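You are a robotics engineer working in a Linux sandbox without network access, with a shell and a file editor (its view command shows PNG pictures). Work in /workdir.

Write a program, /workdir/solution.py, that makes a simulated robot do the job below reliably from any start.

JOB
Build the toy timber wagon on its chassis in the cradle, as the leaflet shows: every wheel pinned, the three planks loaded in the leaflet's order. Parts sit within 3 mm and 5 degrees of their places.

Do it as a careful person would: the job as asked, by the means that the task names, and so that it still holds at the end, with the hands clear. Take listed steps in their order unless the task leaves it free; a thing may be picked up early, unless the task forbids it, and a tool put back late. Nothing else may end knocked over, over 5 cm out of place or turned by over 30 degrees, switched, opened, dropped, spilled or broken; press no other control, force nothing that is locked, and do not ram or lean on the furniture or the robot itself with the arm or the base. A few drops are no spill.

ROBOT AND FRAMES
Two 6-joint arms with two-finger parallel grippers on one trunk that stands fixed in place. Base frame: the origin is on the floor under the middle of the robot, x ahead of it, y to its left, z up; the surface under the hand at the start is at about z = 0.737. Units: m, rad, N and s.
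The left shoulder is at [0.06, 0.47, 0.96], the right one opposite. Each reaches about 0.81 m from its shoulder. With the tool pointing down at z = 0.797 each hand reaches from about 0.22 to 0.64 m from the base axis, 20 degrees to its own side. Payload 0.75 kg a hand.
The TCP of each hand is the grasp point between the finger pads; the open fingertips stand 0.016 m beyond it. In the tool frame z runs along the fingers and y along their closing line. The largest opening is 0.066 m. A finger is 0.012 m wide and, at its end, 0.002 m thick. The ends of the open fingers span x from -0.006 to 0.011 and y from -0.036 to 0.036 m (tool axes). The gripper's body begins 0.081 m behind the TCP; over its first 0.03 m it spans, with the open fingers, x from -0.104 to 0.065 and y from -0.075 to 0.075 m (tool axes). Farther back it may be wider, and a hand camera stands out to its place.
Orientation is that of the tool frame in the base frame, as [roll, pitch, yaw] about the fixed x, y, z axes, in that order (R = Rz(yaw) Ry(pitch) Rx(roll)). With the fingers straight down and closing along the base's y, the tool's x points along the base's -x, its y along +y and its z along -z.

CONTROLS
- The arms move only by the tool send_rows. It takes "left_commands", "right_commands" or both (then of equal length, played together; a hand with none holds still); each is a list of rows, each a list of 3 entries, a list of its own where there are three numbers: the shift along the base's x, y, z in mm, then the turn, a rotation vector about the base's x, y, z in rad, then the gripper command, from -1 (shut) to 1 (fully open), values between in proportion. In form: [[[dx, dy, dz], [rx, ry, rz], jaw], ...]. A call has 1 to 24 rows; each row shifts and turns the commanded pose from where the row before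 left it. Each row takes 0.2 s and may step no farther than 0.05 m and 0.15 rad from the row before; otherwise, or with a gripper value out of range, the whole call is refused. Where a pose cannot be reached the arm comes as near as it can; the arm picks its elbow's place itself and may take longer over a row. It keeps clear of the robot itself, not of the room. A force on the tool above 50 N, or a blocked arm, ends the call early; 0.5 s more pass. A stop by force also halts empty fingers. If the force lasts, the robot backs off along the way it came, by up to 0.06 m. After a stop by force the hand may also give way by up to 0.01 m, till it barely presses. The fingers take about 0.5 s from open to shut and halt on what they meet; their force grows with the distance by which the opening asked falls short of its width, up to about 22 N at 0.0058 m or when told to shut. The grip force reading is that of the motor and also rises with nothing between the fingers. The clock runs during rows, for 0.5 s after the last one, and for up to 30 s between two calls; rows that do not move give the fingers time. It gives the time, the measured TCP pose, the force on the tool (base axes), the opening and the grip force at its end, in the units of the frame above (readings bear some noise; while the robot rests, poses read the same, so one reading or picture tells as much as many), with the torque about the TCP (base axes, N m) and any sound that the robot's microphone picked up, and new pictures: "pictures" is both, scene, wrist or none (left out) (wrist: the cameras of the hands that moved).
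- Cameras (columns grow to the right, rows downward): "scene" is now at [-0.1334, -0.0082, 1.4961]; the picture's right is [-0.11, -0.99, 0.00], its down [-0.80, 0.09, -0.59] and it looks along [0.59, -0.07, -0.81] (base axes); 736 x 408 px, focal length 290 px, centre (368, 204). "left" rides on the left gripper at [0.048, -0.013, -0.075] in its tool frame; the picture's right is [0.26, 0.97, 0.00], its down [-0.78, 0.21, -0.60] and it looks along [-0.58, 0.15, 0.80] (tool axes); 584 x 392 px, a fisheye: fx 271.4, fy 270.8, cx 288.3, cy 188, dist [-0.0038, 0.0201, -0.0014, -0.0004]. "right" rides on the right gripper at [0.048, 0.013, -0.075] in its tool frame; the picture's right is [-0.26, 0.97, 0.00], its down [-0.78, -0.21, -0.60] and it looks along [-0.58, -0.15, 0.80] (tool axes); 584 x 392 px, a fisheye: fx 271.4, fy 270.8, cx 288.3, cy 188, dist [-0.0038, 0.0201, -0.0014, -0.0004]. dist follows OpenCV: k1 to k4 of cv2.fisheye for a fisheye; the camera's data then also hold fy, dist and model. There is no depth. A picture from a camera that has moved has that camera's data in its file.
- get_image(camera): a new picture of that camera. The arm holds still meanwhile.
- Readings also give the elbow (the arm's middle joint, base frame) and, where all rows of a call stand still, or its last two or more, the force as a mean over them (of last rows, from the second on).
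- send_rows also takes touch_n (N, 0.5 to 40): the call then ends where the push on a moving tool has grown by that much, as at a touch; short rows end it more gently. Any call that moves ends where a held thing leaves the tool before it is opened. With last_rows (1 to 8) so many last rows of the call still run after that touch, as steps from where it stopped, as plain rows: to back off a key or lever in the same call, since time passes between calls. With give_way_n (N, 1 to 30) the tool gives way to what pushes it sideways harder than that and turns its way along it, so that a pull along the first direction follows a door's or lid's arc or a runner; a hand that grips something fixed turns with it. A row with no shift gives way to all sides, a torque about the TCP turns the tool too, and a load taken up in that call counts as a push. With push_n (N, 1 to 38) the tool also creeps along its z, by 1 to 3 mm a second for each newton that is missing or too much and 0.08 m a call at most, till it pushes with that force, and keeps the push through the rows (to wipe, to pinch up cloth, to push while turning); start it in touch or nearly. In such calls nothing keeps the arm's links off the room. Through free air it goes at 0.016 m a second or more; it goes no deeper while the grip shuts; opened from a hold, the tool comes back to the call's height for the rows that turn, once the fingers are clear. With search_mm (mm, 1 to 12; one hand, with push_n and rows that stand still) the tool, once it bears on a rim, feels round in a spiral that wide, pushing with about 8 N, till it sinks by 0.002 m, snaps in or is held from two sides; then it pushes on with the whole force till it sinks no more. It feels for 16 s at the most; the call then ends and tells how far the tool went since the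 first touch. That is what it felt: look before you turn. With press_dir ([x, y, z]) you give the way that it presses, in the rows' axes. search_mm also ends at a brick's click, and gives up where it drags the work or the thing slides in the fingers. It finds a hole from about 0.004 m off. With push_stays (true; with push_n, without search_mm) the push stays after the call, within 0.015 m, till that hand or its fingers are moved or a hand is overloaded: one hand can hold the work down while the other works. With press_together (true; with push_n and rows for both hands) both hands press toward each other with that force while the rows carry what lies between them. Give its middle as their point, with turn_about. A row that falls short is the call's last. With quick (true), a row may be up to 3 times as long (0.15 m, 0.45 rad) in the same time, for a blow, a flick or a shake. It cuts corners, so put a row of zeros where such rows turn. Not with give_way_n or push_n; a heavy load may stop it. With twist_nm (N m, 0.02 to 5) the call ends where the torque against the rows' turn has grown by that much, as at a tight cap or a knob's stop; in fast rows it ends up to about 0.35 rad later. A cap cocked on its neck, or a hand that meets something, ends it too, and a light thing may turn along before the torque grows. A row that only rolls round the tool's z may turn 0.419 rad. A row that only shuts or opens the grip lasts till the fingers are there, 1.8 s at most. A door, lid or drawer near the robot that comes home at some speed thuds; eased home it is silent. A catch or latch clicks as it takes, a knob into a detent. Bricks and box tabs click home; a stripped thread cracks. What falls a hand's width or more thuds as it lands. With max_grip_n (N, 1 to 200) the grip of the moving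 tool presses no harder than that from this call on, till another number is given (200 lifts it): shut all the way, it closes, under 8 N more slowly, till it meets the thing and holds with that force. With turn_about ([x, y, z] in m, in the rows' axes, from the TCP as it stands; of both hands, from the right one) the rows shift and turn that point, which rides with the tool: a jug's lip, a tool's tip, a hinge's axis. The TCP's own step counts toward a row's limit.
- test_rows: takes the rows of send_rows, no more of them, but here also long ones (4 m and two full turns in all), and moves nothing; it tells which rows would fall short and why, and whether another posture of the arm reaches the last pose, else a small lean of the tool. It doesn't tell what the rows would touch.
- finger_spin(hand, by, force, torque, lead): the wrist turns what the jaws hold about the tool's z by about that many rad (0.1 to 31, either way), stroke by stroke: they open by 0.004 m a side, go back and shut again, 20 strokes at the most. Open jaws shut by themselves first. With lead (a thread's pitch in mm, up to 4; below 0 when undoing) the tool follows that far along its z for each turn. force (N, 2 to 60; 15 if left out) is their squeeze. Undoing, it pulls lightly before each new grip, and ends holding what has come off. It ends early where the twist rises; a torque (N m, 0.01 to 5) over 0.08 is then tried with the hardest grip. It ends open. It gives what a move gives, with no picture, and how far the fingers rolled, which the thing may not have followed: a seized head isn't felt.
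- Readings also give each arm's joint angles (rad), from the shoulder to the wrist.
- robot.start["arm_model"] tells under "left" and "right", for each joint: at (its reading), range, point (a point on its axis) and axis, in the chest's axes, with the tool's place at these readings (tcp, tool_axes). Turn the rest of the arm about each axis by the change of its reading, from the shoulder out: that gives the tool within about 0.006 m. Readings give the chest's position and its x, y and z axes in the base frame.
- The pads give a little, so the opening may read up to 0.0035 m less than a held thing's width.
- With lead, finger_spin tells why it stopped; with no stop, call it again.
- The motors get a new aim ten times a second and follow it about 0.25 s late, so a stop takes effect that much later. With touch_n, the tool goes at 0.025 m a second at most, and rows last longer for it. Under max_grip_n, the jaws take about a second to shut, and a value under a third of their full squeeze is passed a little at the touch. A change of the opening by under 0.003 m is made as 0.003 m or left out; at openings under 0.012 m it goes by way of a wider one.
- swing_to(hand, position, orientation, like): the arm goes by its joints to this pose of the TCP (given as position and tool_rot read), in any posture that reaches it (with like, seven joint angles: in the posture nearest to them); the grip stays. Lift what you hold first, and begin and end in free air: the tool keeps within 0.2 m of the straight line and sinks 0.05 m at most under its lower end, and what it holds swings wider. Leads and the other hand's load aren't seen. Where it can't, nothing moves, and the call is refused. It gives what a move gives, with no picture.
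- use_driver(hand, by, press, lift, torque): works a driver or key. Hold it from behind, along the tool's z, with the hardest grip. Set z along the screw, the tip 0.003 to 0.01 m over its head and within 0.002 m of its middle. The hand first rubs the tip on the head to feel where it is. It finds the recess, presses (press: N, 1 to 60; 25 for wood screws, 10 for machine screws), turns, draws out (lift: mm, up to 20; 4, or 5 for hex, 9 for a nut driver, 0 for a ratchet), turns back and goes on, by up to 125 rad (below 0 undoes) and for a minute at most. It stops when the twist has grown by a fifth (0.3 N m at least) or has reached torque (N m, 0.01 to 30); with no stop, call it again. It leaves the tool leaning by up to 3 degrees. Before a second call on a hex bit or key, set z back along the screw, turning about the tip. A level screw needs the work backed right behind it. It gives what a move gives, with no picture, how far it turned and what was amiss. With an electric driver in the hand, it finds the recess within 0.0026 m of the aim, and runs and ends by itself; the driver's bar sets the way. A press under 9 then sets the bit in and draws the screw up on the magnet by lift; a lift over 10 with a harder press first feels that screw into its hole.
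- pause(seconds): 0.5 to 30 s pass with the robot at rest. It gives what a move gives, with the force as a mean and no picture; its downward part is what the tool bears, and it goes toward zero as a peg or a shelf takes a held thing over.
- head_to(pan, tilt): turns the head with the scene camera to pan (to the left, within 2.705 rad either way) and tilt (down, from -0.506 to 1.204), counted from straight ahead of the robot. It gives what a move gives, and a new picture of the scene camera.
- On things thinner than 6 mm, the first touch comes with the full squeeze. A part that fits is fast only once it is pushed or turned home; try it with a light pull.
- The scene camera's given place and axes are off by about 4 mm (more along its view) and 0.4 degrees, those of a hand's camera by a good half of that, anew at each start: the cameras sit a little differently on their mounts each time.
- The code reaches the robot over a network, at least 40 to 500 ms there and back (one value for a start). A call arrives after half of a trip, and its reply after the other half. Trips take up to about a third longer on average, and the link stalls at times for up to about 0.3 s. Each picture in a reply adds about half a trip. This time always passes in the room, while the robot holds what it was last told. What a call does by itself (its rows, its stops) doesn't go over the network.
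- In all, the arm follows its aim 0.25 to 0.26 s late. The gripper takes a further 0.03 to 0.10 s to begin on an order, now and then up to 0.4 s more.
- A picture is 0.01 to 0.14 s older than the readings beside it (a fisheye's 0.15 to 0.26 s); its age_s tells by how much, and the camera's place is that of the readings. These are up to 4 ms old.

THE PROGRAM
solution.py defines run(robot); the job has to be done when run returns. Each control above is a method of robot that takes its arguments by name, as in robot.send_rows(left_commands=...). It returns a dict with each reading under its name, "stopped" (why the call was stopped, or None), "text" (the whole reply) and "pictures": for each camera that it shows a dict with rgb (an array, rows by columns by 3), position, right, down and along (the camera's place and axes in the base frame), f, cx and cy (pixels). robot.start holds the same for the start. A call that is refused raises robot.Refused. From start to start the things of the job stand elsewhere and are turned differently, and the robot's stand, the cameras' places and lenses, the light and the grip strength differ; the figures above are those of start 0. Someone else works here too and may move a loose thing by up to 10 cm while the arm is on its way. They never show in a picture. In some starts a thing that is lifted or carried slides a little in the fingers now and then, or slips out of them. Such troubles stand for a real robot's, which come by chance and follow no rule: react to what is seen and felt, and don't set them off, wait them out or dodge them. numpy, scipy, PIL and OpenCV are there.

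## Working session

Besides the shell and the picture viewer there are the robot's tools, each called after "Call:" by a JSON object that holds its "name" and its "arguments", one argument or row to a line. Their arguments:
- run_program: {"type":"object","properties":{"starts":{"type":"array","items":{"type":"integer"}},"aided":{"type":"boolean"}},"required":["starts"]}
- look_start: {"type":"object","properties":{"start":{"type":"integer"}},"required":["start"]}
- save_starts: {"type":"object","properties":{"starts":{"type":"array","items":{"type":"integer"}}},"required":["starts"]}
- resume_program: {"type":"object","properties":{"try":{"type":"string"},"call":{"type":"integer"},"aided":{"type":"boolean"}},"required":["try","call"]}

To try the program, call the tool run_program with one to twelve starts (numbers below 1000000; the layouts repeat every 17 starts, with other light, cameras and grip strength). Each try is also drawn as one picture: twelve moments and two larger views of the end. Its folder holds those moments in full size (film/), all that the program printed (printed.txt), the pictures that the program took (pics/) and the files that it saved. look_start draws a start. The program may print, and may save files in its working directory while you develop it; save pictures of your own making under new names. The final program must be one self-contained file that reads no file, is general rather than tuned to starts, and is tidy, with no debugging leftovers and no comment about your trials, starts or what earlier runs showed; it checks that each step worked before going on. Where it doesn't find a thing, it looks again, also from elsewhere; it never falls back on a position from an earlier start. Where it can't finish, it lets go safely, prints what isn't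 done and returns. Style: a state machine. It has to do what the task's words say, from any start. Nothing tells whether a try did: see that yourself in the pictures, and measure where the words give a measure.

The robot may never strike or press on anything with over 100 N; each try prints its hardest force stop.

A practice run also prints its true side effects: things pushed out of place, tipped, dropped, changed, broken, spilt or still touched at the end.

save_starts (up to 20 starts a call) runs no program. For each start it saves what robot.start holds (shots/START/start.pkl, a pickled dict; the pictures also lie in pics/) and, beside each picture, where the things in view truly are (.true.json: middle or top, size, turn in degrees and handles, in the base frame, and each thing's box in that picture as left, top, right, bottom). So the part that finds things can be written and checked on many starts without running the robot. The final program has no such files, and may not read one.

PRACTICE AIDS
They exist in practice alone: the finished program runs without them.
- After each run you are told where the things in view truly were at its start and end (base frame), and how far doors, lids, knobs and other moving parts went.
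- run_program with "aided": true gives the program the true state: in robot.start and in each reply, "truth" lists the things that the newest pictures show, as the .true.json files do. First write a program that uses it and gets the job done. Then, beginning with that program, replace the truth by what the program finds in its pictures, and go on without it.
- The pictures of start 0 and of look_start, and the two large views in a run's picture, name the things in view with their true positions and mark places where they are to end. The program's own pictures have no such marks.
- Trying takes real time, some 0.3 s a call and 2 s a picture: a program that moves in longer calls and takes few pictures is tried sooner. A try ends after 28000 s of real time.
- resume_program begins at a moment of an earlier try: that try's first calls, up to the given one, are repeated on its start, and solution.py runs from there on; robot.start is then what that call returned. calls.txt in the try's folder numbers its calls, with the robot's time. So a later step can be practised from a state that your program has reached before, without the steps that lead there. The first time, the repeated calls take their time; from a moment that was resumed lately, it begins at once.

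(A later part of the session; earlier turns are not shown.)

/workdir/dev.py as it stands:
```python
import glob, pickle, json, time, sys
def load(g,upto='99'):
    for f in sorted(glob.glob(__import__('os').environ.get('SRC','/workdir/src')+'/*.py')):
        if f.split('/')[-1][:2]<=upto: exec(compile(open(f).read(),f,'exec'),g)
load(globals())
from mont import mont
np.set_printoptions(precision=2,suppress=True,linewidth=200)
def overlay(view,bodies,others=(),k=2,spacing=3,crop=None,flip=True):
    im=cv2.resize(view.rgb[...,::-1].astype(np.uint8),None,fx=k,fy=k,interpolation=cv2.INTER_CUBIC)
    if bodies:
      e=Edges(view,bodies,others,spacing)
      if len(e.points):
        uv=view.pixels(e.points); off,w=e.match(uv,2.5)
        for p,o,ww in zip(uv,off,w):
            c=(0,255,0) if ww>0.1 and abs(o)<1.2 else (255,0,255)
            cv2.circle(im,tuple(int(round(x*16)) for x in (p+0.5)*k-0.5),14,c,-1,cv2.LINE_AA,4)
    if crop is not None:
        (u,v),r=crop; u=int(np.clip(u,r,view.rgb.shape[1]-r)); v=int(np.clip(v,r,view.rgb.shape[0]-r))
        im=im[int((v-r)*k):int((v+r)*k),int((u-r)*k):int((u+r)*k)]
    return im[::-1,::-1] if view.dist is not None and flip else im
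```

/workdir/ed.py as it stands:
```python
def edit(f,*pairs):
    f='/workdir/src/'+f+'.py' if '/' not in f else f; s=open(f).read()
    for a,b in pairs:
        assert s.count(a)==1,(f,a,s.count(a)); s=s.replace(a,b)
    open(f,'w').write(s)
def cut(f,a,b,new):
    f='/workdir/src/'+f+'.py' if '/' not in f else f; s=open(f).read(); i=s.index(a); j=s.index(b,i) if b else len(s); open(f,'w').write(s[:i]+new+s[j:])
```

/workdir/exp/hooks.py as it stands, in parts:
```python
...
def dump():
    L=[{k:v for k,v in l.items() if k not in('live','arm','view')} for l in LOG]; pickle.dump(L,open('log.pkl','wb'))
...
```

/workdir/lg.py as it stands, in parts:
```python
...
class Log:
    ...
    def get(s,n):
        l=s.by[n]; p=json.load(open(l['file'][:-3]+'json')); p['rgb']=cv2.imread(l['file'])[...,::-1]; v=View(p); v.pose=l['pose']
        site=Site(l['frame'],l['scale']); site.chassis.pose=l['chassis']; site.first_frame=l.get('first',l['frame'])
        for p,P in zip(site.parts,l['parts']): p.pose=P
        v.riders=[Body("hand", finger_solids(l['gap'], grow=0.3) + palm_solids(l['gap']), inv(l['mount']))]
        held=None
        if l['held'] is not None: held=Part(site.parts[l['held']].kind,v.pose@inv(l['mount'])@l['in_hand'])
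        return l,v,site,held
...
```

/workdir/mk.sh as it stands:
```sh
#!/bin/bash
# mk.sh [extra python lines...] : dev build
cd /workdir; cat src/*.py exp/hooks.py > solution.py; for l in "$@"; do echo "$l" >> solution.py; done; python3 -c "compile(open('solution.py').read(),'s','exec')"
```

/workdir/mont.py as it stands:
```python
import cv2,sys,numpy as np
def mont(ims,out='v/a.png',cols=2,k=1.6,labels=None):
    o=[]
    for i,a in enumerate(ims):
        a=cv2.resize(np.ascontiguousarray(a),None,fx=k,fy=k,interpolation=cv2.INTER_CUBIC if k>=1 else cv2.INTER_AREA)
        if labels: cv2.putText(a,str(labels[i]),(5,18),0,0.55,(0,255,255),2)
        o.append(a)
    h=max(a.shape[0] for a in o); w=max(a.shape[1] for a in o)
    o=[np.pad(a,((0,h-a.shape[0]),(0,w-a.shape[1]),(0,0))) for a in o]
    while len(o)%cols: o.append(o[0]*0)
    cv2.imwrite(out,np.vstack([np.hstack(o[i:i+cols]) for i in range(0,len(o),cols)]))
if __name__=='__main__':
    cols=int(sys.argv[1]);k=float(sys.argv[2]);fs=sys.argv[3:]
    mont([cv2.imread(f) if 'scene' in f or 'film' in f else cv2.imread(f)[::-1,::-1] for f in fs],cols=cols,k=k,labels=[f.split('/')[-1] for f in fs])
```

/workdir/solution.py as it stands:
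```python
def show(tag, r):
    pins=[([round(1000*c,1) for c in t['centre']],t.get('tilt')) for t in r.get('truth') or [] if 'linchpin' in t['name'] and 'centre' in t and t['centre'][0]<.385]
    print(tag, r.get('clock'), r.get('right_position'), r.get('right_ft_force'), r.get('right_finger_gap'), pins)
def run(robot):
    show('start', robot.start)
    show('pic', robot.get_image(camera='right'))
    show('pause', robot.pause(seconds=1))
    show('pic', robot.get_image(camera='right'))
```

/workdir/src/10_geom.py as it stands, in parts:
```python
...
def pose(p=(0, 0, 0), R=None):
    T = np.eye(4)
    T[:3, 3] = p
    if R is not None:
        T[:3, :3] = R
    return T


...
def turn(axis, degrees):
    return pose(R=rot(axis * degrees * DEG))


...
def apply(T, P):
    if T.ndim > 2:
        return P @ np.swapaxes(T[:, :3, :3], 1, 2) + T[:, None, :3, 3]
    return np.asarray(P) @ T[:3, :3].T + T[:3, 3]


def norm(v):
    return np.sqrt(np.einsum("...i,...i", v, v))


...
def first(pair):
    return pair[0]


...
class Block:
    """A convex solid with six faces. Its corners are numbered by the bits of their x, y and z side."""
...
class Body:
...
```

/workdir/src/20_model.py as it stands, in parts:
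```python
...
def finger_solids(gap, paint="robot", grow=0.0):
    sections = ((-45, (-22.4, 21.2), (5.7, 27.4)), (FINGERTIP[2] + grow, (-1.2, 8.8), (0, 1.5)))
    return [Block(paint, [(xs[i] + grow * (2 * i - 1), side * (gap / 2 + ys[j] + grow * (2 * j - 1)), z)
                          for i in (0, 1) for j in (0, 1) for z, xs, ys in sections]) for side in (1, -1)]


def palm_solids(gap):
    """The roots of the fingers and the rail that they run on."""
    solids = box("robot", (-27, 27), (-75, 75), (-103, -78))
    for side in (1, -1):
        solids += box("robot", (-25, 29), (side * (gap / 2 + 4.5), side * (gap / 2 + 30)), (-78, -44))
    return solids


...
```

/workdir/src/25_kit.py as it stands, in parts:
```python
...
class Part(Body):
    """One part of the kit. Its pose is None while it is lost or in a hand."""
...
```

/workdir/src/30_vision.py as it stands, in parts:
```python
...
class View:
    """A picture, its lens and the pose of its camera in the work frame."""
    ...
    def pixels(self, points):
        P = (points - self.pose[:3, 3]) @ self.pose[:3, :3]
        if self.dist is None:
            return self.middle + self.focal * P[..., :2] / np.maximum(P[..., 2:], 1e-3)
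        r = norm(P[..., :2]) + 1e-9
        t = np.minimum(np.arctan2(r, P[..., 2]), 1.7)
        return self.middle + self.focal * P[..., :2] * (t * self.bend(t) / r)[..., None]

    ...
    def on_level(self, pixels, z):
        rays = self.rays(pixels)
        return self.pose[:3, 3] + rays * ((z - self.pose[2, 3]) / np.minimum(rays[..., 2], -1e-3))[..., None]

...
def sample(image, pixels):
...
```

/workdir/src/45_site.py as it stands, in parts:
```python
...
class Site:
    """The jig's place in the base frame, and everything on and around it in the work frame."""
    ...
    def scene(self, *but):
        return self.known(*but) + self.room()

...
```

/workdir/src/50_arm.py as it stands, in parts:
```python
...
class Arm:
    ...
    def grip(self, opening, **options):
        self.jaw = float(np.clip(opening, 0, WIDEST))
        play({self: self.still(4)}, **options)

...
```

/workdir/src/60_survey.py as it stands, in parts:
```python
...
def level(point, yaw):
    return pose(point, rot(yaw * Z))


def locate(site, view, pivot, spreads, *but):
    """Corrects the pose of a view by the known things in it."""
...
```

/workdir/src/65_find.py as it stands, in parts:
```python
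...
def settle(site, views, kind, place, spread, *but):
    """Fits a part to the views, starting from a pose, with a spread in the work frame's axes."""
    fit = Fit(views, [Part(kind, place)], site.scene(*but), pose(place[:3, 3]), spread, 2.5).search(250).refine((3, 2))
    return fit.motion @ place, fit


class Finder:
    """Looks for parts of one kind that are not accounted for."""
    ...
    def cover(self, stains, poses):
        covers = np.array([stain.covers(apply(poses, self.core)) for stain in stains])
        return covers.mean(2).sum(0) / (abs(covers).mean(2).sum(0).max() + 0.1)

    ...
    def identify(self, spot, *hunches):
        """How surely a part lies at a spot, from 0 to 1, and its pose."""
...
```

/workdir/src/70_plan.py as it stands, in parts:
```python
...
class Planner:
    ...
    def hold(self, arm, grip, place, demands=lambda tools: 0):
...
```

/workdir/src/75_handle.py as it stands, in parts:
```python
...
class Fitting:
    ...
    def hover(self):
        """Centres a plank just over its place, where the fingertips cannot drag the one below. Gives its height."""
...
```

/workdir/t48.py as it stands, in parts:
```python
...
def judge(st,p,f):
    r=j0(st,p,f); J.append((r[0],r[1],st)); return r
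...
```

```bash
cd /workdir && cat fd.py | head -40; cat sb.py; cat > t51.py <<'EOF'
from dev import *
def clean_site(a,b,z):
    a,b=np.array(a,float),np.array(b,float); s=norm(a-b)/410; d=a-b
    return Site(level((*((a+b)/2),z-37.8*s),np.arctan2(d[1],d[0])-np.pi/2),s)
def clean_view(site,f,gap=66):
    p=json.load(open(f+'.json')); p['rgb']=cv2.imread(f+'.png')[...,::-1]; v=View(p); k=1 if 'left' in f else -1
    mount=pose((48,-13*k,-75),Rotation.from_matrix(np.array([[.26*k,.97,0],[-.78,.21*k,-.6],[-.58,.15*k,.8]]).T).as_matrix())
    v.riders=[Body("hand", finger_solids(gap, grow=0.8) + palm_solids(gap), inv(mount))]
    best=None
    for i in range(4):
        v.pose=inv(site.frame)@v.told
        fit=locate(site,v,v.pose@inv(mount),((12,4),(4,1.5),(2,.7)))
        if not best or fit.found>best[0]: best=fit.found,v.pose
        if best[0]>.75: break
    v.pose=best[1]; v.found=best[0]; return v
if __name__=='__main__':
    site=clean_site((456,262),(557,-121),787); V={n:clean_view(site,'data/logs/028_start162/pics/%d_right'%n) for n in (159,161,174,176,216,218)}
    print([v.found for v in V.values()],site.scale); pickle.dump({n:v.pose for n,v in V.items()},open('/tmp/v162.pkl','wb'))
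    c=apply(inv(site.frame),(351,-107,744)); print(c); kind=site.parts[-1].kind; ims=[]
    for a,b in ((159,161),(174,176),(216,218)):
        F=Finder(site,kind,[V[a],V[b]]); q,P=F.identify(c-8*Y)
        pl,fit=settle(site,[V[a],V[b]],kind,P,(2,2,.5,.1,.1,8))
        print('%.2f'%q,P[:3,3],P[:3,2],'found %.2f count %d cover %.2f hover %.1f'%(fit.found,fit.count,F.cover(F.stains,pl[None])[0],F.hover(pl[None])[0]),np.array(list(map(fit.support,pl[:3,:3].T))))
        ims+=[overlay(v,[Part(kind,P)],site.scene(),k=4,crop=(v.pixels(c),50)) for v in (V[a],V[b])]
    mont(ims,cols=3,k=1)
EOF
python3 t51.py
```

```text
from sv import *
import lg
def data(d):
    if d.startswith('data/sv'):
        D,site,V,T=survey_of(d); return site,V,T
    g=lg.Log(d); L=g.L[:12]; site=g.get(g.L[12]['n'])[2]; site.seats,site.parts=kit(site.scale); V=[]; T=[]
    for l in L:
        v=g.get(l['n'])[1]; v.pose=pose(v.pose[:3,3]*site.scale/l['scale'],v.pose[:3,:3]); V.append(v)
        for t in l['truth'] or []:
            if 'centre' not in t: continue
            t['p']=apply(inv(site.frame),np.array(t['centre'])*1000)
            if not any(u['name']==t['name'] and norm(u['p']-t['p'])<5 for u in T): T.append(t)
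    return site,V,T
if __name__=='__main__':
  for d in sys.argv[1:]:
    site,V,T=data(d); s=site.scale; print(d)
    for kind in (site.parts[7].kind,site.parts[-1].kind):
        t0=time.time(); F=Finder(site,kind,V); C=F.candidates(); tr=[t for t in T if kind.name in t['name']]; K=[]
        for q,P in C:
            if all(norm((P-Q)[:3,3])>12 for _,Q in K): K.append((q,P))
        for i,(q,P) in enumerate(K[:len(tr)+1]):
            c=apply(P,(0,0,-10*s*(kind.name=='linchpin'))); u=min(tr,key=lambda t:norm(t['p']-c))
            if q>0: print('   ',kind.name[:3],'%.2f'%q,c.round(0),'tilt %d/%d'%(angle(P[:3,2],Z),u['tilt']),'err',(c-u['p']).round(0) if norm(c-u['p'])<20 else 'FALSE')
        for p,(q,P) in zip([p for p in site.parts if p.kind is kind],K): p.pose=P
        print('      %d spots %.1fs'%(len(C),time.time()-t0))
# search benchmark: pictures taken while a part was lost. sb.py glob [kind]
import os
os.environ['OMP_NUM_THREADS']=os.environ['OPENBLAS_NUM_THREADS']='1'
from lg import *
import re,collections
cv2.setNumThreads(1)
def cases(d):
    g=Log(d); st=None
    for line in open(d+'/dev.txt'):
        w=line.split()
        if len(w)>2 and w[1]=='==': st=w[2]
        if st=='search' and len(w)>1 and w[1]=='look_at' and int(w[0]) in g.by and 'file' in g.by[int(w[0])]: yield g,int(w[0])
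def one(d):
  R=collections.defaultdict(list); seen=collections.Counter(); last={}
  for g,n in cases(d):
    l,v,site,held=g.get(n)
    for kind in dict.fromkeys(p.kind for p in site.lost()):
        if len(sys.argv)>2 and sys.argv[2] not in kind.name: continue
        cen=lambda P:apply(P,(0,0,-10*site.scale*(kind.name=='linchpin')))
        T=[(apply(inv(site.frame),np.array(t['centre'])*1000),t['tilt']) for t in l['truth'] or [] if 'centre' in t and all(w in t['name'] for w in kind.name.split())]
        T=[(t,a) for t,a in T if t[2]>-30 and all(norm(t-cen(p.pose))>15 for p in site.parts if p.kind is kind and p.pose is not None)]
        T=[(t,a) for t,a in T if v.shows(v.pixels(t),15) and norm(t-v.pose[:3,3])<380 and cast(v.pose[:3,3],unit(t-v.pose[:3,3])[None],site.scene()+v.hand)[0][0]>norm(t-v.pose[:3,3])-6]
        key=(kind.name,)+tuple(np.round(T[0][0]/15)) if T else kind.name; seen[key]+=1
        if seen[key]>(8 if T else 5): continue
        C=[(q,cen(P)) for q,P in Finder(site,kind,[v]).candidates()]
        for t,a in T:
            R[kind.name,1].append(max([q for q,c in C if norm(c-t)<35],default=0))
            if key in last:
                q,P=Finder(site,kind,[v,last[key]]).identify(t+RNG.normal(0,4,3)); f=lambda a:min(a%90,90-a%90) if 'bol' in kind.name else min(a,180-a)
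                R[kind.name,2].append(q if norm(cen(P)-t)<14 and abs(f(angle(P[:3,2],Z))-f(a))<12 else -q)
            last[key]=v
        R[kind.name,'F']+=[q for q,c in C if q>.45 and all(norm(c-t)>35 for t,_ in T)]
  return d,R
if __name__=='__main__':
  A=collections.defaultdict(list)
  for d,R in multiprocessing.Pool(2).map(one,[d for d in sorted(glob.glob('data/logs/'+sys.argv[1])) if os.path.exists(d+'/log.pkl')],1):
    for k in dict.fromkeys(k for k,_ in R):
        if os.environ.get('V'): print(d[-11:],k,*[str(j)+': '+' '.join('%d'%(100*q) for q in R[k,j]) for j in (1,2,'F')],sep=' | ')
        for j in (1,2,'F'): A[k,j]+=R[k,j]
  for k in dict.fromkeys(k for k,_ in A):
    a,b=np.array(A[k,1]),np.array(A[k,2]); print('%-12s one %d/%d  two %d (>.55: %d) wrong %d /%d  false %d'%(k,(a>.45).sum(),len(a),(b>.65).sum(),(b>.55).sum(),(b<-.6).sum(),len(b),len(A[k,'F'])))
[np.float64(0.8714948379676734), np.float64(0.8693501994701505), np.float64(0.9045974096091219), np.float64(0.8958567017608182), np.float64(0.8733831007733407), np.float64(0.880316118377005)] 0.9660815203008213
[-195.62 -131.98   -6.48]
0.34 [-196.7  -141.81   -7.45] [ 0.15 -0.99 -0.  ] found 0.46 count 27 cover 0.63 hover 0.0 [0.65 0.45 0.5 ]
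0.13 [-197.93 -143.33   -2.24] [ 0.16 -0.26 -0.95] found 0.32 count 33 cover 0.37 hover 0.0 [0.32 0.32 0.36]
0.34 [-197.06 -144.03   -5.31] [ 0.42  0.06 -0.91] found 0.46 count 38 cover 0.46 hover 0.0 [0.47 0.51 0.56]
```

View /workdir/v/a.png

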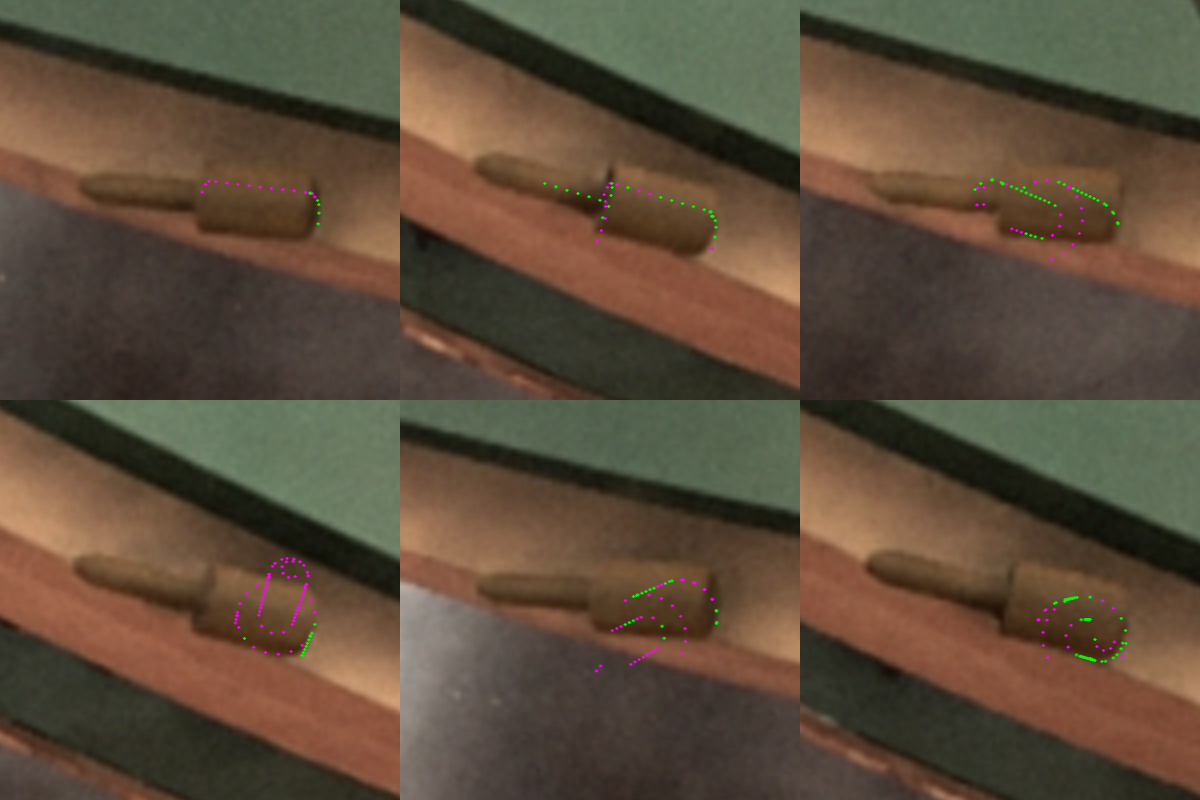

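```bash
cd /workdir && cat > t52.py <<'EOF'
# where is the bench's front edge (work frame, first place)?  rectified strips from survey views
from lg import *
ims=[];L=[]
for d in sorted(glob.glob('data/logs/027_*'))+['data/logs/018_start51','data/logs/017_start16','data/logs/017_start28','data/logs/017_start30','data/logs/017_start46','data/logs/017_start49']:
    g=Log(d); l=g.L[1]; _,v,site,_=g.get(l['n']); s=l['scale']
    P=np.moveaxis(np.mgrid[-170:-250:-.5,100:-200:-.5,0:1][...,0],0,-1)*s; P[...,2]=BENCH*s
    im=sample(v.rgb,v.pixels(P))[...,::-1].astype(np.uint8).copy()
    for x in (-185,-201,-205,-210): im[int((-170-x)*2),::12]=(0,255,255) if x!=-205 else (255,0,0)
    for z in (30,40,50):
        Q=v.on_level(v.pixels(np.array([(-205,y,BENCH-z) for y in range(-190,100,10)])*s),BENCH*s)/s
        for q in Q: cv2.circle(im,(int((100-q[1])*2),int((-170-q[0])*2)),1,(0,255,0),-1)
    ims.append(im); L.append(d[-3:]+' %.2f'%s)
mont(ims,cols=3,k=1,labels=L)
EOF
python3 t52.py
```

```text
(no output)
```

View /workdir/v/a.png

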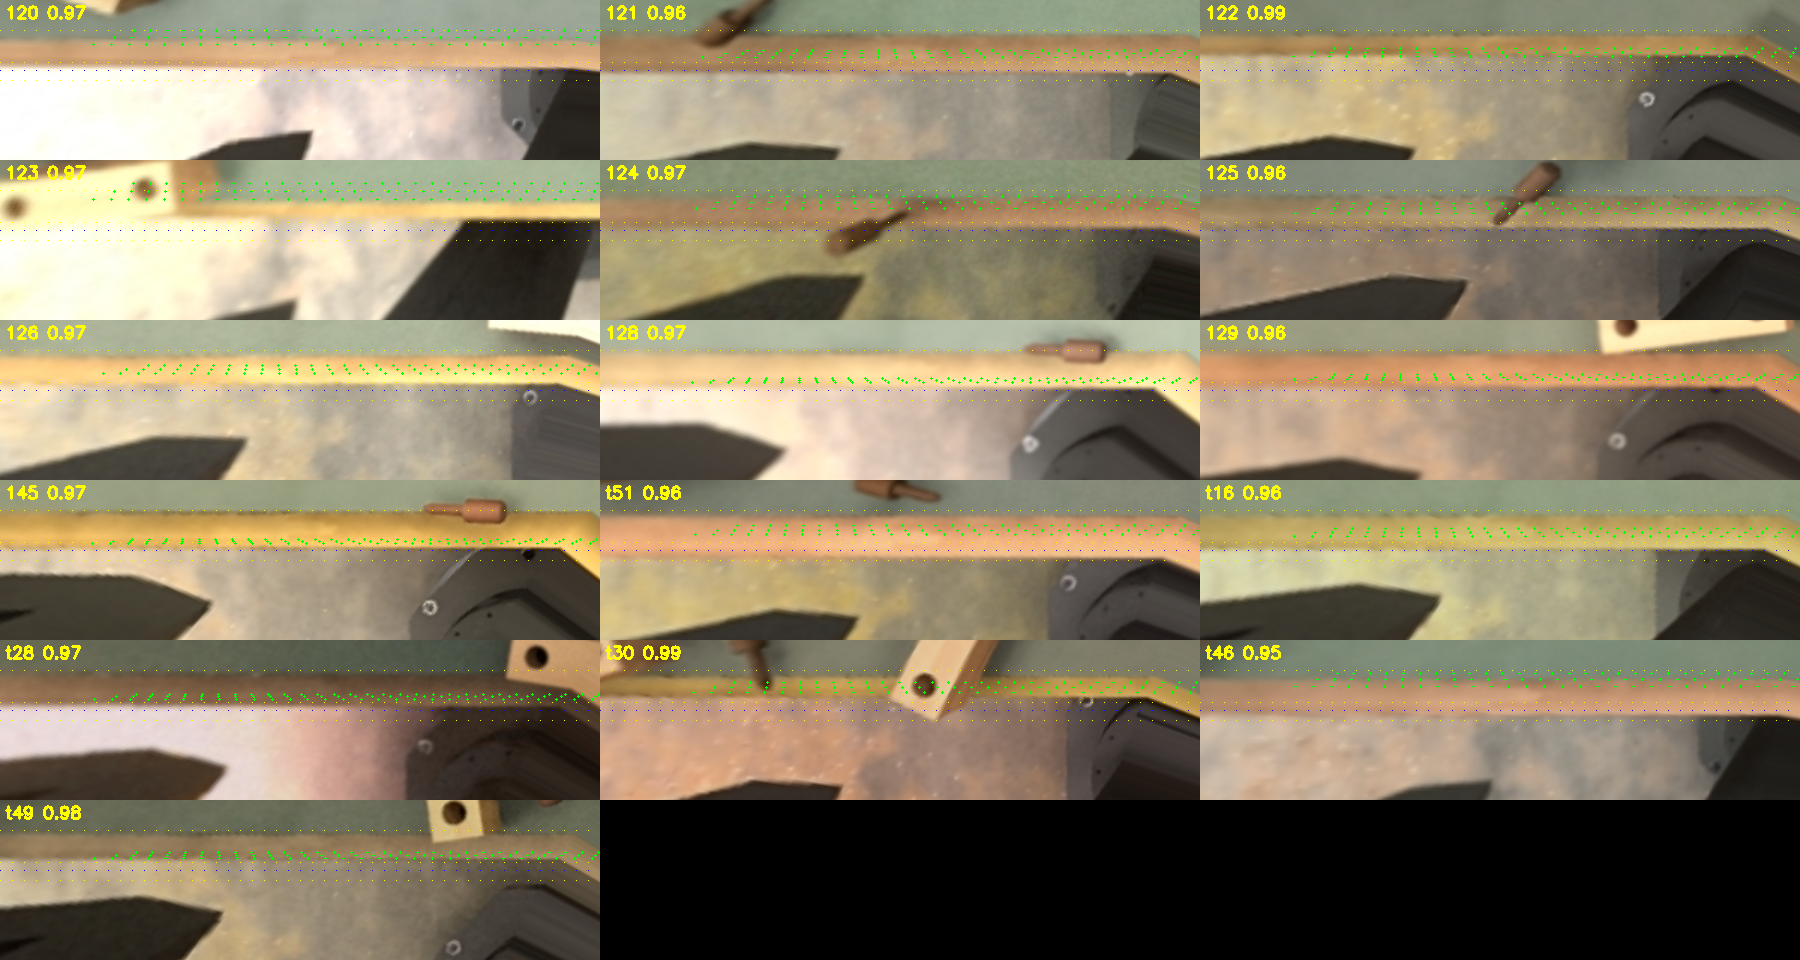

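```bash
cd /workdir && python3 - <<'EOF'
from ed import edit
edit('20_model',('''    return box("bench", (-201, 570), (-610, 610), (BENCH - 0.5, BENCH), s) + [Block("paper", slope)]''',
'''    bench = [box(paint, (-197, 550), (-590, 590), BENCH * s - np.array(depths))[0]
             for paint, depths in (("bench", (0.5, 0)), ("apron", (40, 0.5)))]
    return bench + [Block("paper", slope)]'''),
('''           "reddish": (212, 142, 94)}''','''           "reddish": (212, 142, 94), "apron": (180, 140, 95)}'''))
EOF
python3 t51.py
```

```text
[np.float64(0.8714948379676734), np.float64(0.8693501994701505), np.float64(0.9045974096091219), np.float64(0.8958567017608182), np.float64(0.8733831007733407), np.float64(0.880316118377005)] 0.9660815203008213
[-195.62 -131.98   -6.48]
0.50 [-200.02 -123.15   -7.35] [-0.18  0.98  0.  ] found 0.56 count 75 cover 0.71 hover 0.0 [0.57 0.55 0.57]
0.14 [-202.69 -142.14   -6.39] [-0.85  0.53  0.  ] found 0.23 count 29 cover 0.24 hover 0.0 [0.38 0.22 0.32]
0.48 [-200.08 -123.34   -7.35] [-0.19  0.98 -0.  ] found 0.55 count 78 cover 0.70 hover 0.0 [0.6  0.58 0.49]
```

View /workdir/v/a.png

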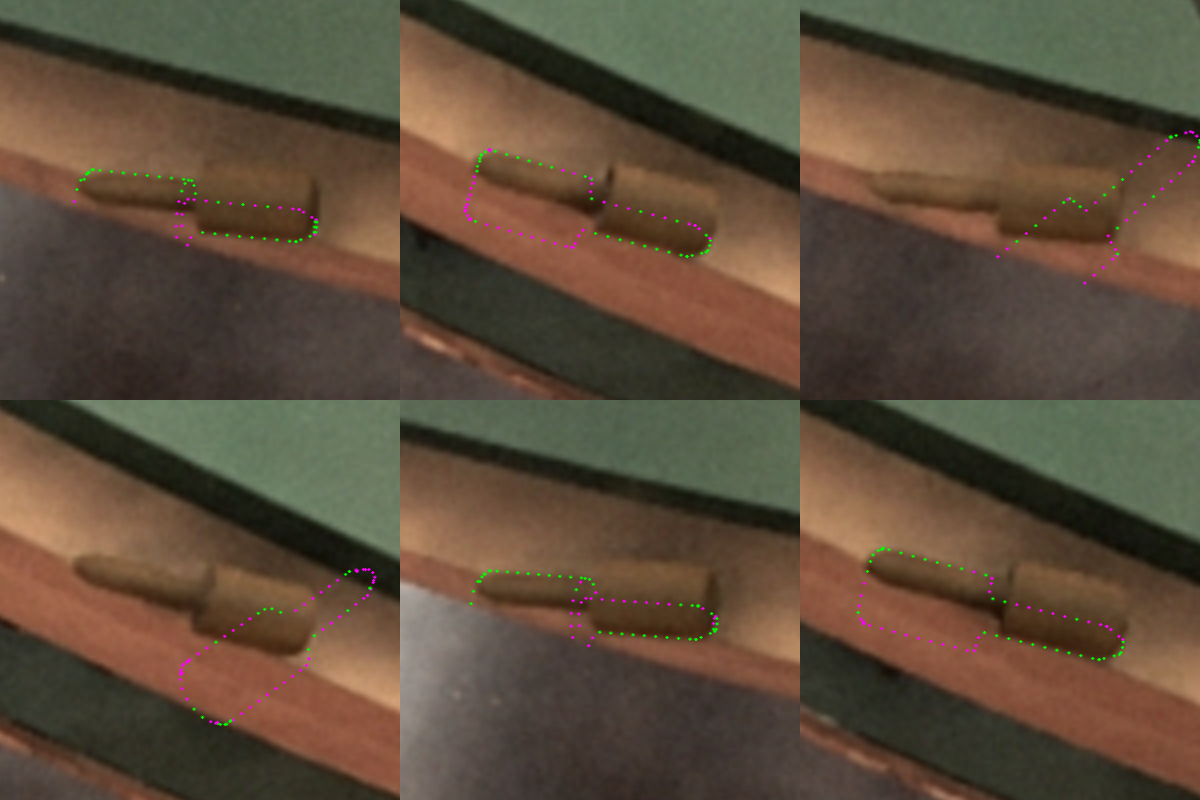

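```bash
cd /workdir && cat > t53.py <<'EOF'
from t51 import *
site=clean_site((456,262),(557,-121),787); V={n:clean_view(site,'data/logs/028_start162/pics/%d_right'%n) for n in (159,161,174,176,216,218)}
c=apply(inv(site.frame),(351,-107,744)); kind=site.parts[-1].kind; ims=[]
T=pose(c)@turn(Z,-79)@turn(Y,90)@pose(9.7*Z)
for a,b in ((159,161),(174,176),(216,218)):
    F=Finder(site,kind,[V[a],V[b]]); q,P=F.judge(F.stains,T,False)
    pl,fit=settle(site,[V[a],V[b]],kind,P,(2,2,.5,.1,.1,8))
    print('%.2f'%q,P[:3,3],P[:3,2],'found %.2f count %d cover %.2f hover %.1f'%(fit.found,fit.count,F.cover(F.stains,pl[None])[0],F.hover(pl[None])[0]),np.array(list(map(fit.support,pl[:3,:3].T))))
    for v,st in zip((V[a],V[b]),F.stains):
        ims.append(overlay(v,[Part(kind,P)],site.scene(),k=3,crop=(v.pixels(c),50)))
        w=copy.copy(v); w.rgb=np.uint8(np.dstack([st.like*255,st.like*255,st.telling*160])); ims.append(overlay(w,[],k=3,crop=(v.pixels(c),50)))
mont(ims,cols=4,k=1)
EOF
python3 t53.py
```

```text
0.11 [-180.6  -144.06   -6.4 ] [-0.12 -0.99 -0.  ] found 0.41 count 34 cover 0.37 hover 0.0 [0.57 0.51 0.25]
0.40 [-193.83 -140.97   -6.4 ] [ 0.2  -0.98  0.  ] found 0.60 count 102 cover -0.07 hover 0.0 [0.55 0.65 0.57]
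0.44 [-193.93 -141.11   -6.2 ] [ 0.19 -0.98 -0.  ] found 0.62 count 102 cover 0.04 hover 0.3 [0.57 0.63 0.62]
```

View /workdir/v/a.png

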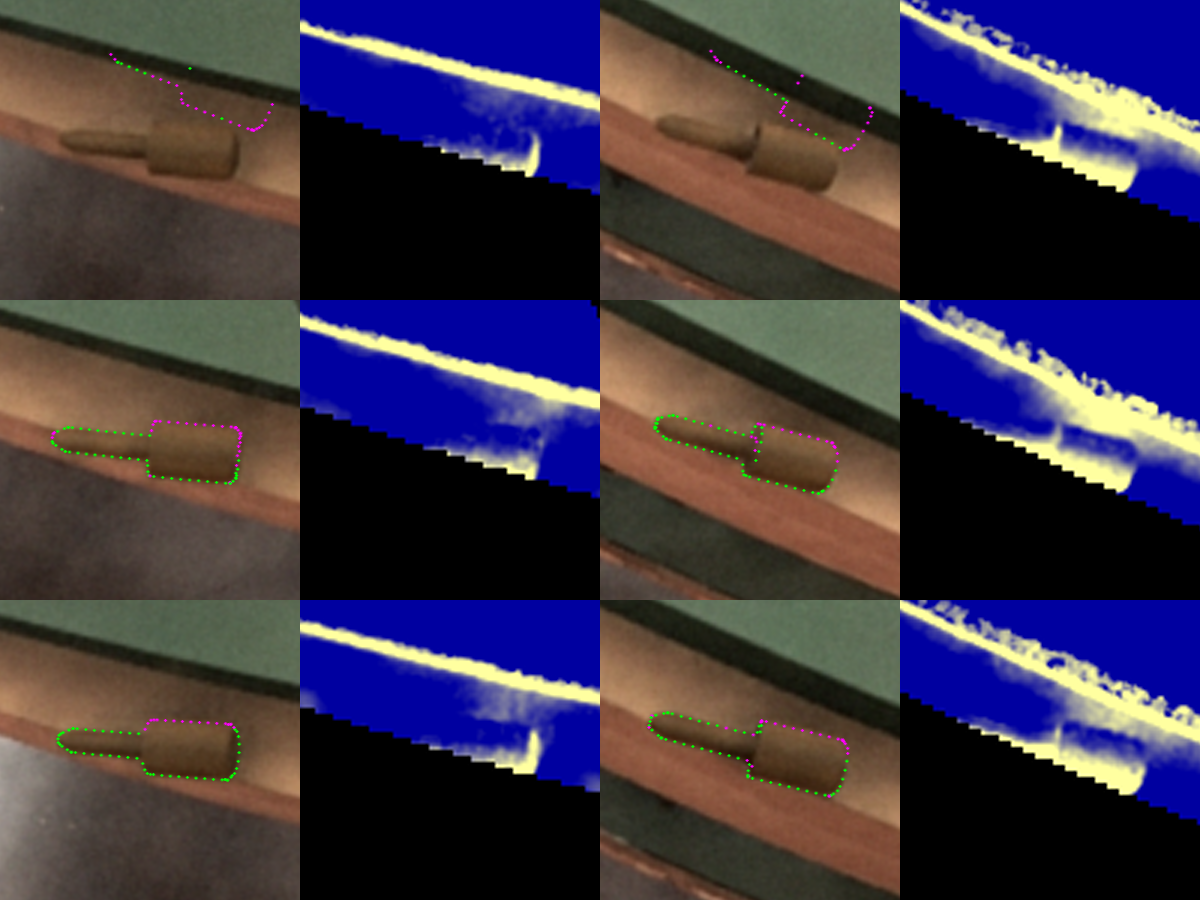

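```bash
cd /workdir && cp old/src028/20_model.py src/20_model.py && python3 - <<'EOF'
from ed import edit
edit('75_handle',('''    """Closes the fingers on a part. On the board's edge the outer finger meets it first, lest it be pushed off."""
''','''    """Closes the fingers on a part.

    One on the board's edge rolls off at a jolt, so the fingertips stay above the board and the outer one comes first.
    """
'''),('hold.way_in + inward','hold.way_in + care'),
('''    closing = (part.pose @ grip.pose)[:3, 1]
    inward = 4.5 * closing * (closing @ arm.site.inward(part))
    arm.jaw, play = hold.opening + 2 * norm(inward), (hold.opening - grip.width) / 2
''','''    closing, inward = (part.pose @ grip.pose)[:3, 1], arm.site.inward(part)
    care = 2 * (closing * (closing @ inward) + norm(inward) * Z)
    arm.jaw, play = hold.opening + 3 * abs(closing @ inward), (hold.opening - grip.width) / 2
'''),('pose(inward) @ part.pose','pose(care) @ part.pose'))
EOF
sed -n '58,92p' src/75_handle.py
```

```text
def backed(tool, height):
    """The tool drawn upward in the plane of its pads."""
    return pose(unit(Z - tool[2, 1] * tool[:3, 1]) * height) @ tool


def take_hold(part, hold):
    """Closes the fingers on a part.

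    One on the board's edge rolls off at a jolt, so the fingertips stay above the board and the outer one comes first.
    """
    def poised():
        return backed(pose(hold.way_in + care) @ part.pose @ grip.pose, max(sunk - hold.way_in[2], 0))

    arm, grip, part.pose = hold.arm, hold.grip, hold.place
    sunk = part.hull[:, 2].max() - apply(part.pose @ grip.pose, FINGERTIP)[2] + 3
    closing, inward = (part.pose @ grip.pose)[:3, 1], arm.site.inward(part)
    care = 2 * (closing * (closing @ inward) + norm(inward) * Z)
    arm.jaw, play = hold.opening + 3 * abs(closing @ inward), (hold.opening - grip.width) / 2
    arm.travel(pose(18 * Z) @ poised())
    sight(arm, part, 6, 12)
    arm.reach(poised(), (5, 0.5 * play, 5))
    sight(arm, part, 2, 4)
    if hold.way_in.any() and part.kind.apart(part.pose, hold.place) > 3.5:
        raise Setback(f"the {part.name} lies otherwise than it seemed")
    arm.reach(pose(care) @ part.pose @ grip.pose, (3, 0.7 * play, 2), free=False)
    seen = (inv(arm.tool) @ part.pose @ grip.pose)[:3, 3] * (1, 0, 1)
    arm.grip(0)
    if not max(grip.closed.width - 5, 1) < arm.gap < grip.width + 3:
        part.fumbles += 1
        if part.fumbles > 1 and arm.gap < 1:
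            part.lose(part.pose)
        let_go(arm, hold.opening, hold.way_in)
        raise Setback(f"the fingers did not close on the {part.name}")
```

Call:
{"name": "save_starts", "arguments": {
  "starts": [1701,1718,1735,1752,1769,1786,1803,1820,1837,1854,1871,1888,1905,1922,1939,1956,1973,1990,2007,2024]
}}

```text
shots/1701: start.pkl, pics/000_scene.true.json, pics/000_right.true.json, pics/000_left.true.json
shots/1718: start.pkl, pics/000_scene.true.json, pics/000_right.true.json, pics/000_left.true.json
shots/1735: start.pkl, pics/000_scene.true.json, pics/000_right.true.json, pics/000_left.true.json
shots/1752: start.pkl, pics/000_scene.true.json, pics/000_right.true.json, pics/000_left.true.json
shots/1769: start.pkl, pics/000_scene.true.json, pics/000_right.true.json, pics/000_left.true.json
shots/1786: start.pkl, pics/000_scene.true.json, pics/000_right.true.json, pics/000_left.true.json
shots/1803: start.pkl, pics/000_scene.true.json, pics/000_right.true.json, pics/000_left.true.json
shots/1820: start.pkl, pics/000_scene.true.json, pics/000_right.true.json, pics/000_left.true.json
shots/1837: start.pkl, pics/000_scene.true.json, pics/000_right.true.json, pics/000_left.true.json
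shots/1854: start.pkl, pics/000_scene.true.json, pics/000_right.true.json, pics/000_left.true.json
shots/1871: start.pkl, pics/000_scene.true.json, pics/000_right.true.json, pics/000_left.true.json
shots/1888: start.pkl, pics/000_scene.true.json, pics/000_right.true.json, pics/000_left.true.json
shots/1905: start.pkl, pics/000_scene.true.json, pics/000_right.true.json, pics/000_left.true.json
shots/1922: start.pkl, pics/000_scene.true.json, pics/000_right.true.json, pics/000_left.true.json
shots/1939: start.pkl, pics/000_scene.true.json, pics/000_right.true.json, pics/000_left.true.json
shots/1956: start.pkl, pics/000_scene.true.json, pics/000_right.true.json, pics/000_left.true.json
shots/1973: start.pkl, pics/000_scene.true.json, pics/000_right.true.json, pics/000_left.true.json
shots/1990: start.pkl, pics/000_scene.true.json, pics/000_right.true.json, pics/000_left.true.json
shots/2007: start.pkl, pics/000_scene.true.json, pics/000_right.true.json, pics/000_left.true.json
shots/2024: start.pkl, pics/000_scene.true.json, pics/000_right.true.json, pics/000_left.true.json
```

Call:
{"name": "save_starts", "arguments": {
  "starts": [1700,1717,1734,1751,1768,1785,1802,1819,1836,1853,1870,1887,1904,1921,1938,1955,1972,1989,2006,2023]
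}}

```text
shots/1700: start.pkl, pics/000_scene.true.json, pics/000_right.true.json, pics/000_left.true.json
shots/1717: start.pkl, pics/000_scene.true.json, pics/000_right.true.json, pics/000_left.true.json
shots/1734: start.pkl, pics/000_scene.true.json, pics/000_right.true.json, pics/000_left.true.json
shots/1751: start.pkl, pics/000_scene.true.json, pics/000_right.true.json, pics/000_left.true.json
shots/1768: start.pkl, pics/000_scene.true.json, pics/000_right.true.json, pics/000_left.true.json
shots/1785: start.pkl, pics/000_scene.true.json, pics/000_right.true.json, pics/000_left.true.json
shots/1802: start.pkl, pics/000_scene.true.json, pics/000_right.true.json, pics/000_left.true.json
shots/1819: start.pkl, pics/000_scene.true.json, pics/000_right.true.json, pics/000_left.true.json
shots/1836: start.pkl, pics/000_scene.true.json, pics/000_right.true.json, pics/000_left.true.json
shots/1853: start.pkl, pics/000_scene.true.json, pics/000_right.true.json, pics/000_left.true.json
shots/1870: start.pkl, pics/000_scene.true.json, pics/000_right.true.json, pics/000_left.true.json
shots/1887: start.pkl, pics/000_scene.true.json, pics/000_right.true.json, pics/000_left.true.json
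shots/1904: start.pkl, pics/000_scene.true.json, pics/000_right.true.json, pics/000_left.true.json
shots/1921: start.pkl, pics/000_scene.true.json, pics/000_right.true.json, pics/000_left.true.json
shots/1938: start.pkl, pics/000_scene.true.json, pics/000_right.true.json, pics/000_left.true.json
shots/1955: start.pkl, pics/000_scene.true.json, pics/000_right.true.json, pics/000_left.true.json
shots/1972: start.pkl, pics/000_scene.true.json, pics/000_right.true.json, pics/000_left.true.json
shots/1989: start.pkl, pics/000_scene.true.json, pics/000_right.true.json, pics/000_left.true.json
shots/2006: start.pkl, pics/000_scene.true.json, pics/000_right.true.json, pics/000_left.true.json
shots/2023: start.pkl, pics/000_scene.true.json, pics/000_right.true.json, pics/000_left.true.json
```

```bash
cd /workdir && cat > t54.py <<'EOF'
from dev import *
ims=[];L=[]
for n in [1701+17*k for k in range(20)]+[1700+17*k for k in range(20)]:
    d='shots/%d/pics/000_'%n; seen={}
    for cam in ('scene','right'):
        T=json.load(open(d+cam+'.true.json')); T=T['things'] if isinstance(T,dict) else T
        for t in T:
            if 'linchpin' in t['name']: seen[tuple(np.round(np.array(t.get('centre',t.get('middle')))*1000).astype(int).tolist())]=1
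    p=json.load(open(d+'scene.json')); p['rgb']=cv2.imread(d+'scene.png')[...,::-1]; v=View(p)
    P=sorted(seen,key=lambda c:c[2]); print(n,P[:3])
    ims.append(overlay(v,[],k=4,crop=(v.pixels(np.array(P[0],float)),22))); L.append(str(n))
mont(ims,cols=10,k=1,labels=L)
EOF
python3 t54.py
```

```text
1701 [(429, -472, 755), (466, -223, 766), (405, -341, 766)]
1718 [(434, -446, 754), (467, -219, 766), (405, -341, 766)]
1735 [(448, -434, 754), (466, -221, 766), (405, -341, 766)]
1752 [(447, -438, 754), (466, -221, 766), (405, -341, 766)]
1769 [(448, -437, 754), (466, -223, 766), (405, -341, 766)]
1786 [(435, -495, 755), (466, -223, 766), (405, -341, 766)]
1803 [(449, -436, 754), (466, -223, 766), (405, -341, 766)]
1820 [(466, -221, 766), (405, -341, 766), (351, -319, 766)]
1837 [(449, -440, 754), (467, -219, 766), (405, -341, 766)]
1854 [(448, -435, 754), (466, -223, 766), (405, -341, 766)]
1871 [(451, -440, 754), (469, -215, 766), (405, -341, 766)]
1888 [(440, -465, 755), (466, -221, 766), (405, -341, 766)]
1905 [(444, -434, 754), (466, -221, 766), (405, -341, 766)]
1922 [(446, -436, 754), (466, -223, 766), (405, -341, 766)]
1939 [(449, -441, 754), (468, -218, 766), (405, -341, 766)]
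1956 [(442, -452, 755), (467, -219, 766), (405, -341, 766)]
1973 [(435, -459, 755), (466, -223, 766), (405, -341, 766)]
1990 [(449, -437, 754), (466, -221, 766), (405, -341, 766)]
2007 [(446, -434, 754), (466, -223, 766), (405, -341, 766)]
2024 [(466, -221, 766), (405, -341, 766), (351, -319, 766)]
1700 [(393, -130, 754), (641, -293, 754), (501, -325, 769)]
1717 [(692, -243, 750), (394, -131, 754), (641, -294, 754)]
1734 [(392, -130, 754), (640, -291, 754), (501, -325, 769)]
1751 [(693, -244, 749), (394, -130, 754), (641, -293, 754)]
1768 [(394, -131, 754), (641, -294, 754), (502, -325, 769)]
1785 [(392, -130, 754), (640, -291, 754), (501, -325, 769)]
1802 [(393, -130, 754), (641, -293, 754), (501, -325, 769)]
1819 [(694, -244, 749), (393, -130, 754), (641, -293, 754)]
1836 [(393, -130, 754), (641, -293, 754), (501, -325, 769)]
1853 [(692, -244, 749), (393, -130, 754), (641, -293, 754)]
1870 [(393, -130, 754), (641, -293, 754), (501, -325, 769)]
1887 [(692, -244, 750), (393, -130, 754), (641, -293, 754)]
1904 [(692, -244, 750), (393, -130, 754), (641, -293, 754)]
1921 [(692, -244, 749), (393, -130, 754), (641, -293, 754)]
1938 [(393, -130, 754), (641, -293, 754), (501, -325, 769)]
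1955 [(393, -130, 754), (641, -293, 754), (501, -325, 769)]
1972 [(692, -244, 750), (393, -130, 754), (640, -291, 754)]
1989 [(393, -130, 754), (641, -293, 754), (501, -325, 769)]
2006 [(393, -130, 754), (641, -293, 754), (501, -325, 769)]
2023 [(393, -130, 754), (641, -293, 754), (501, -325, 769)]
```

View /workdir/v/a.png

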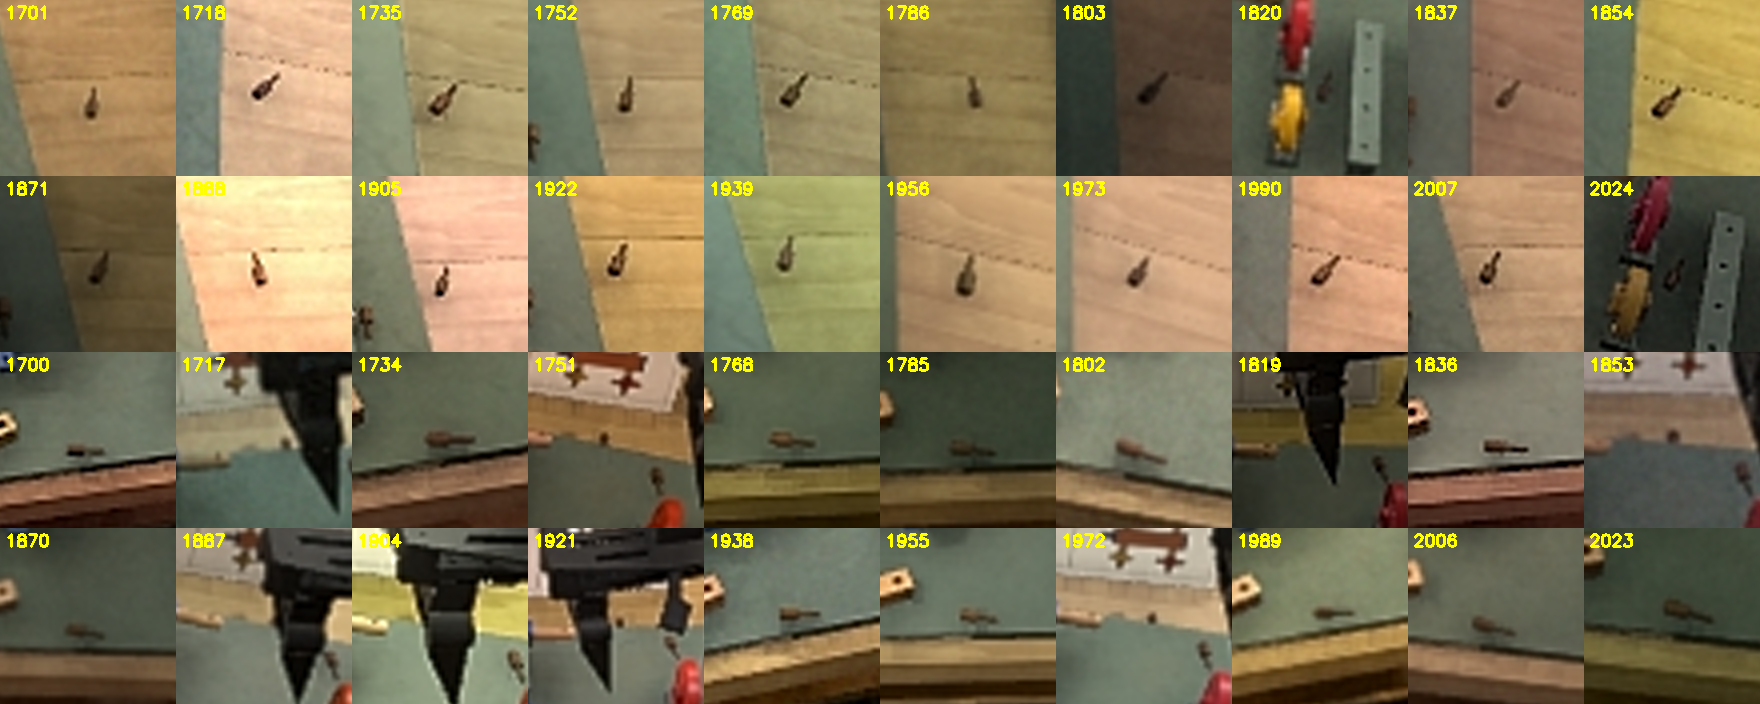

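```bash
cd /workdir && ./mk.sh "LIMIT=1000" "STOP=lambda b,name: b.drawn and name=='choose'"
```

```text
(no output)
```

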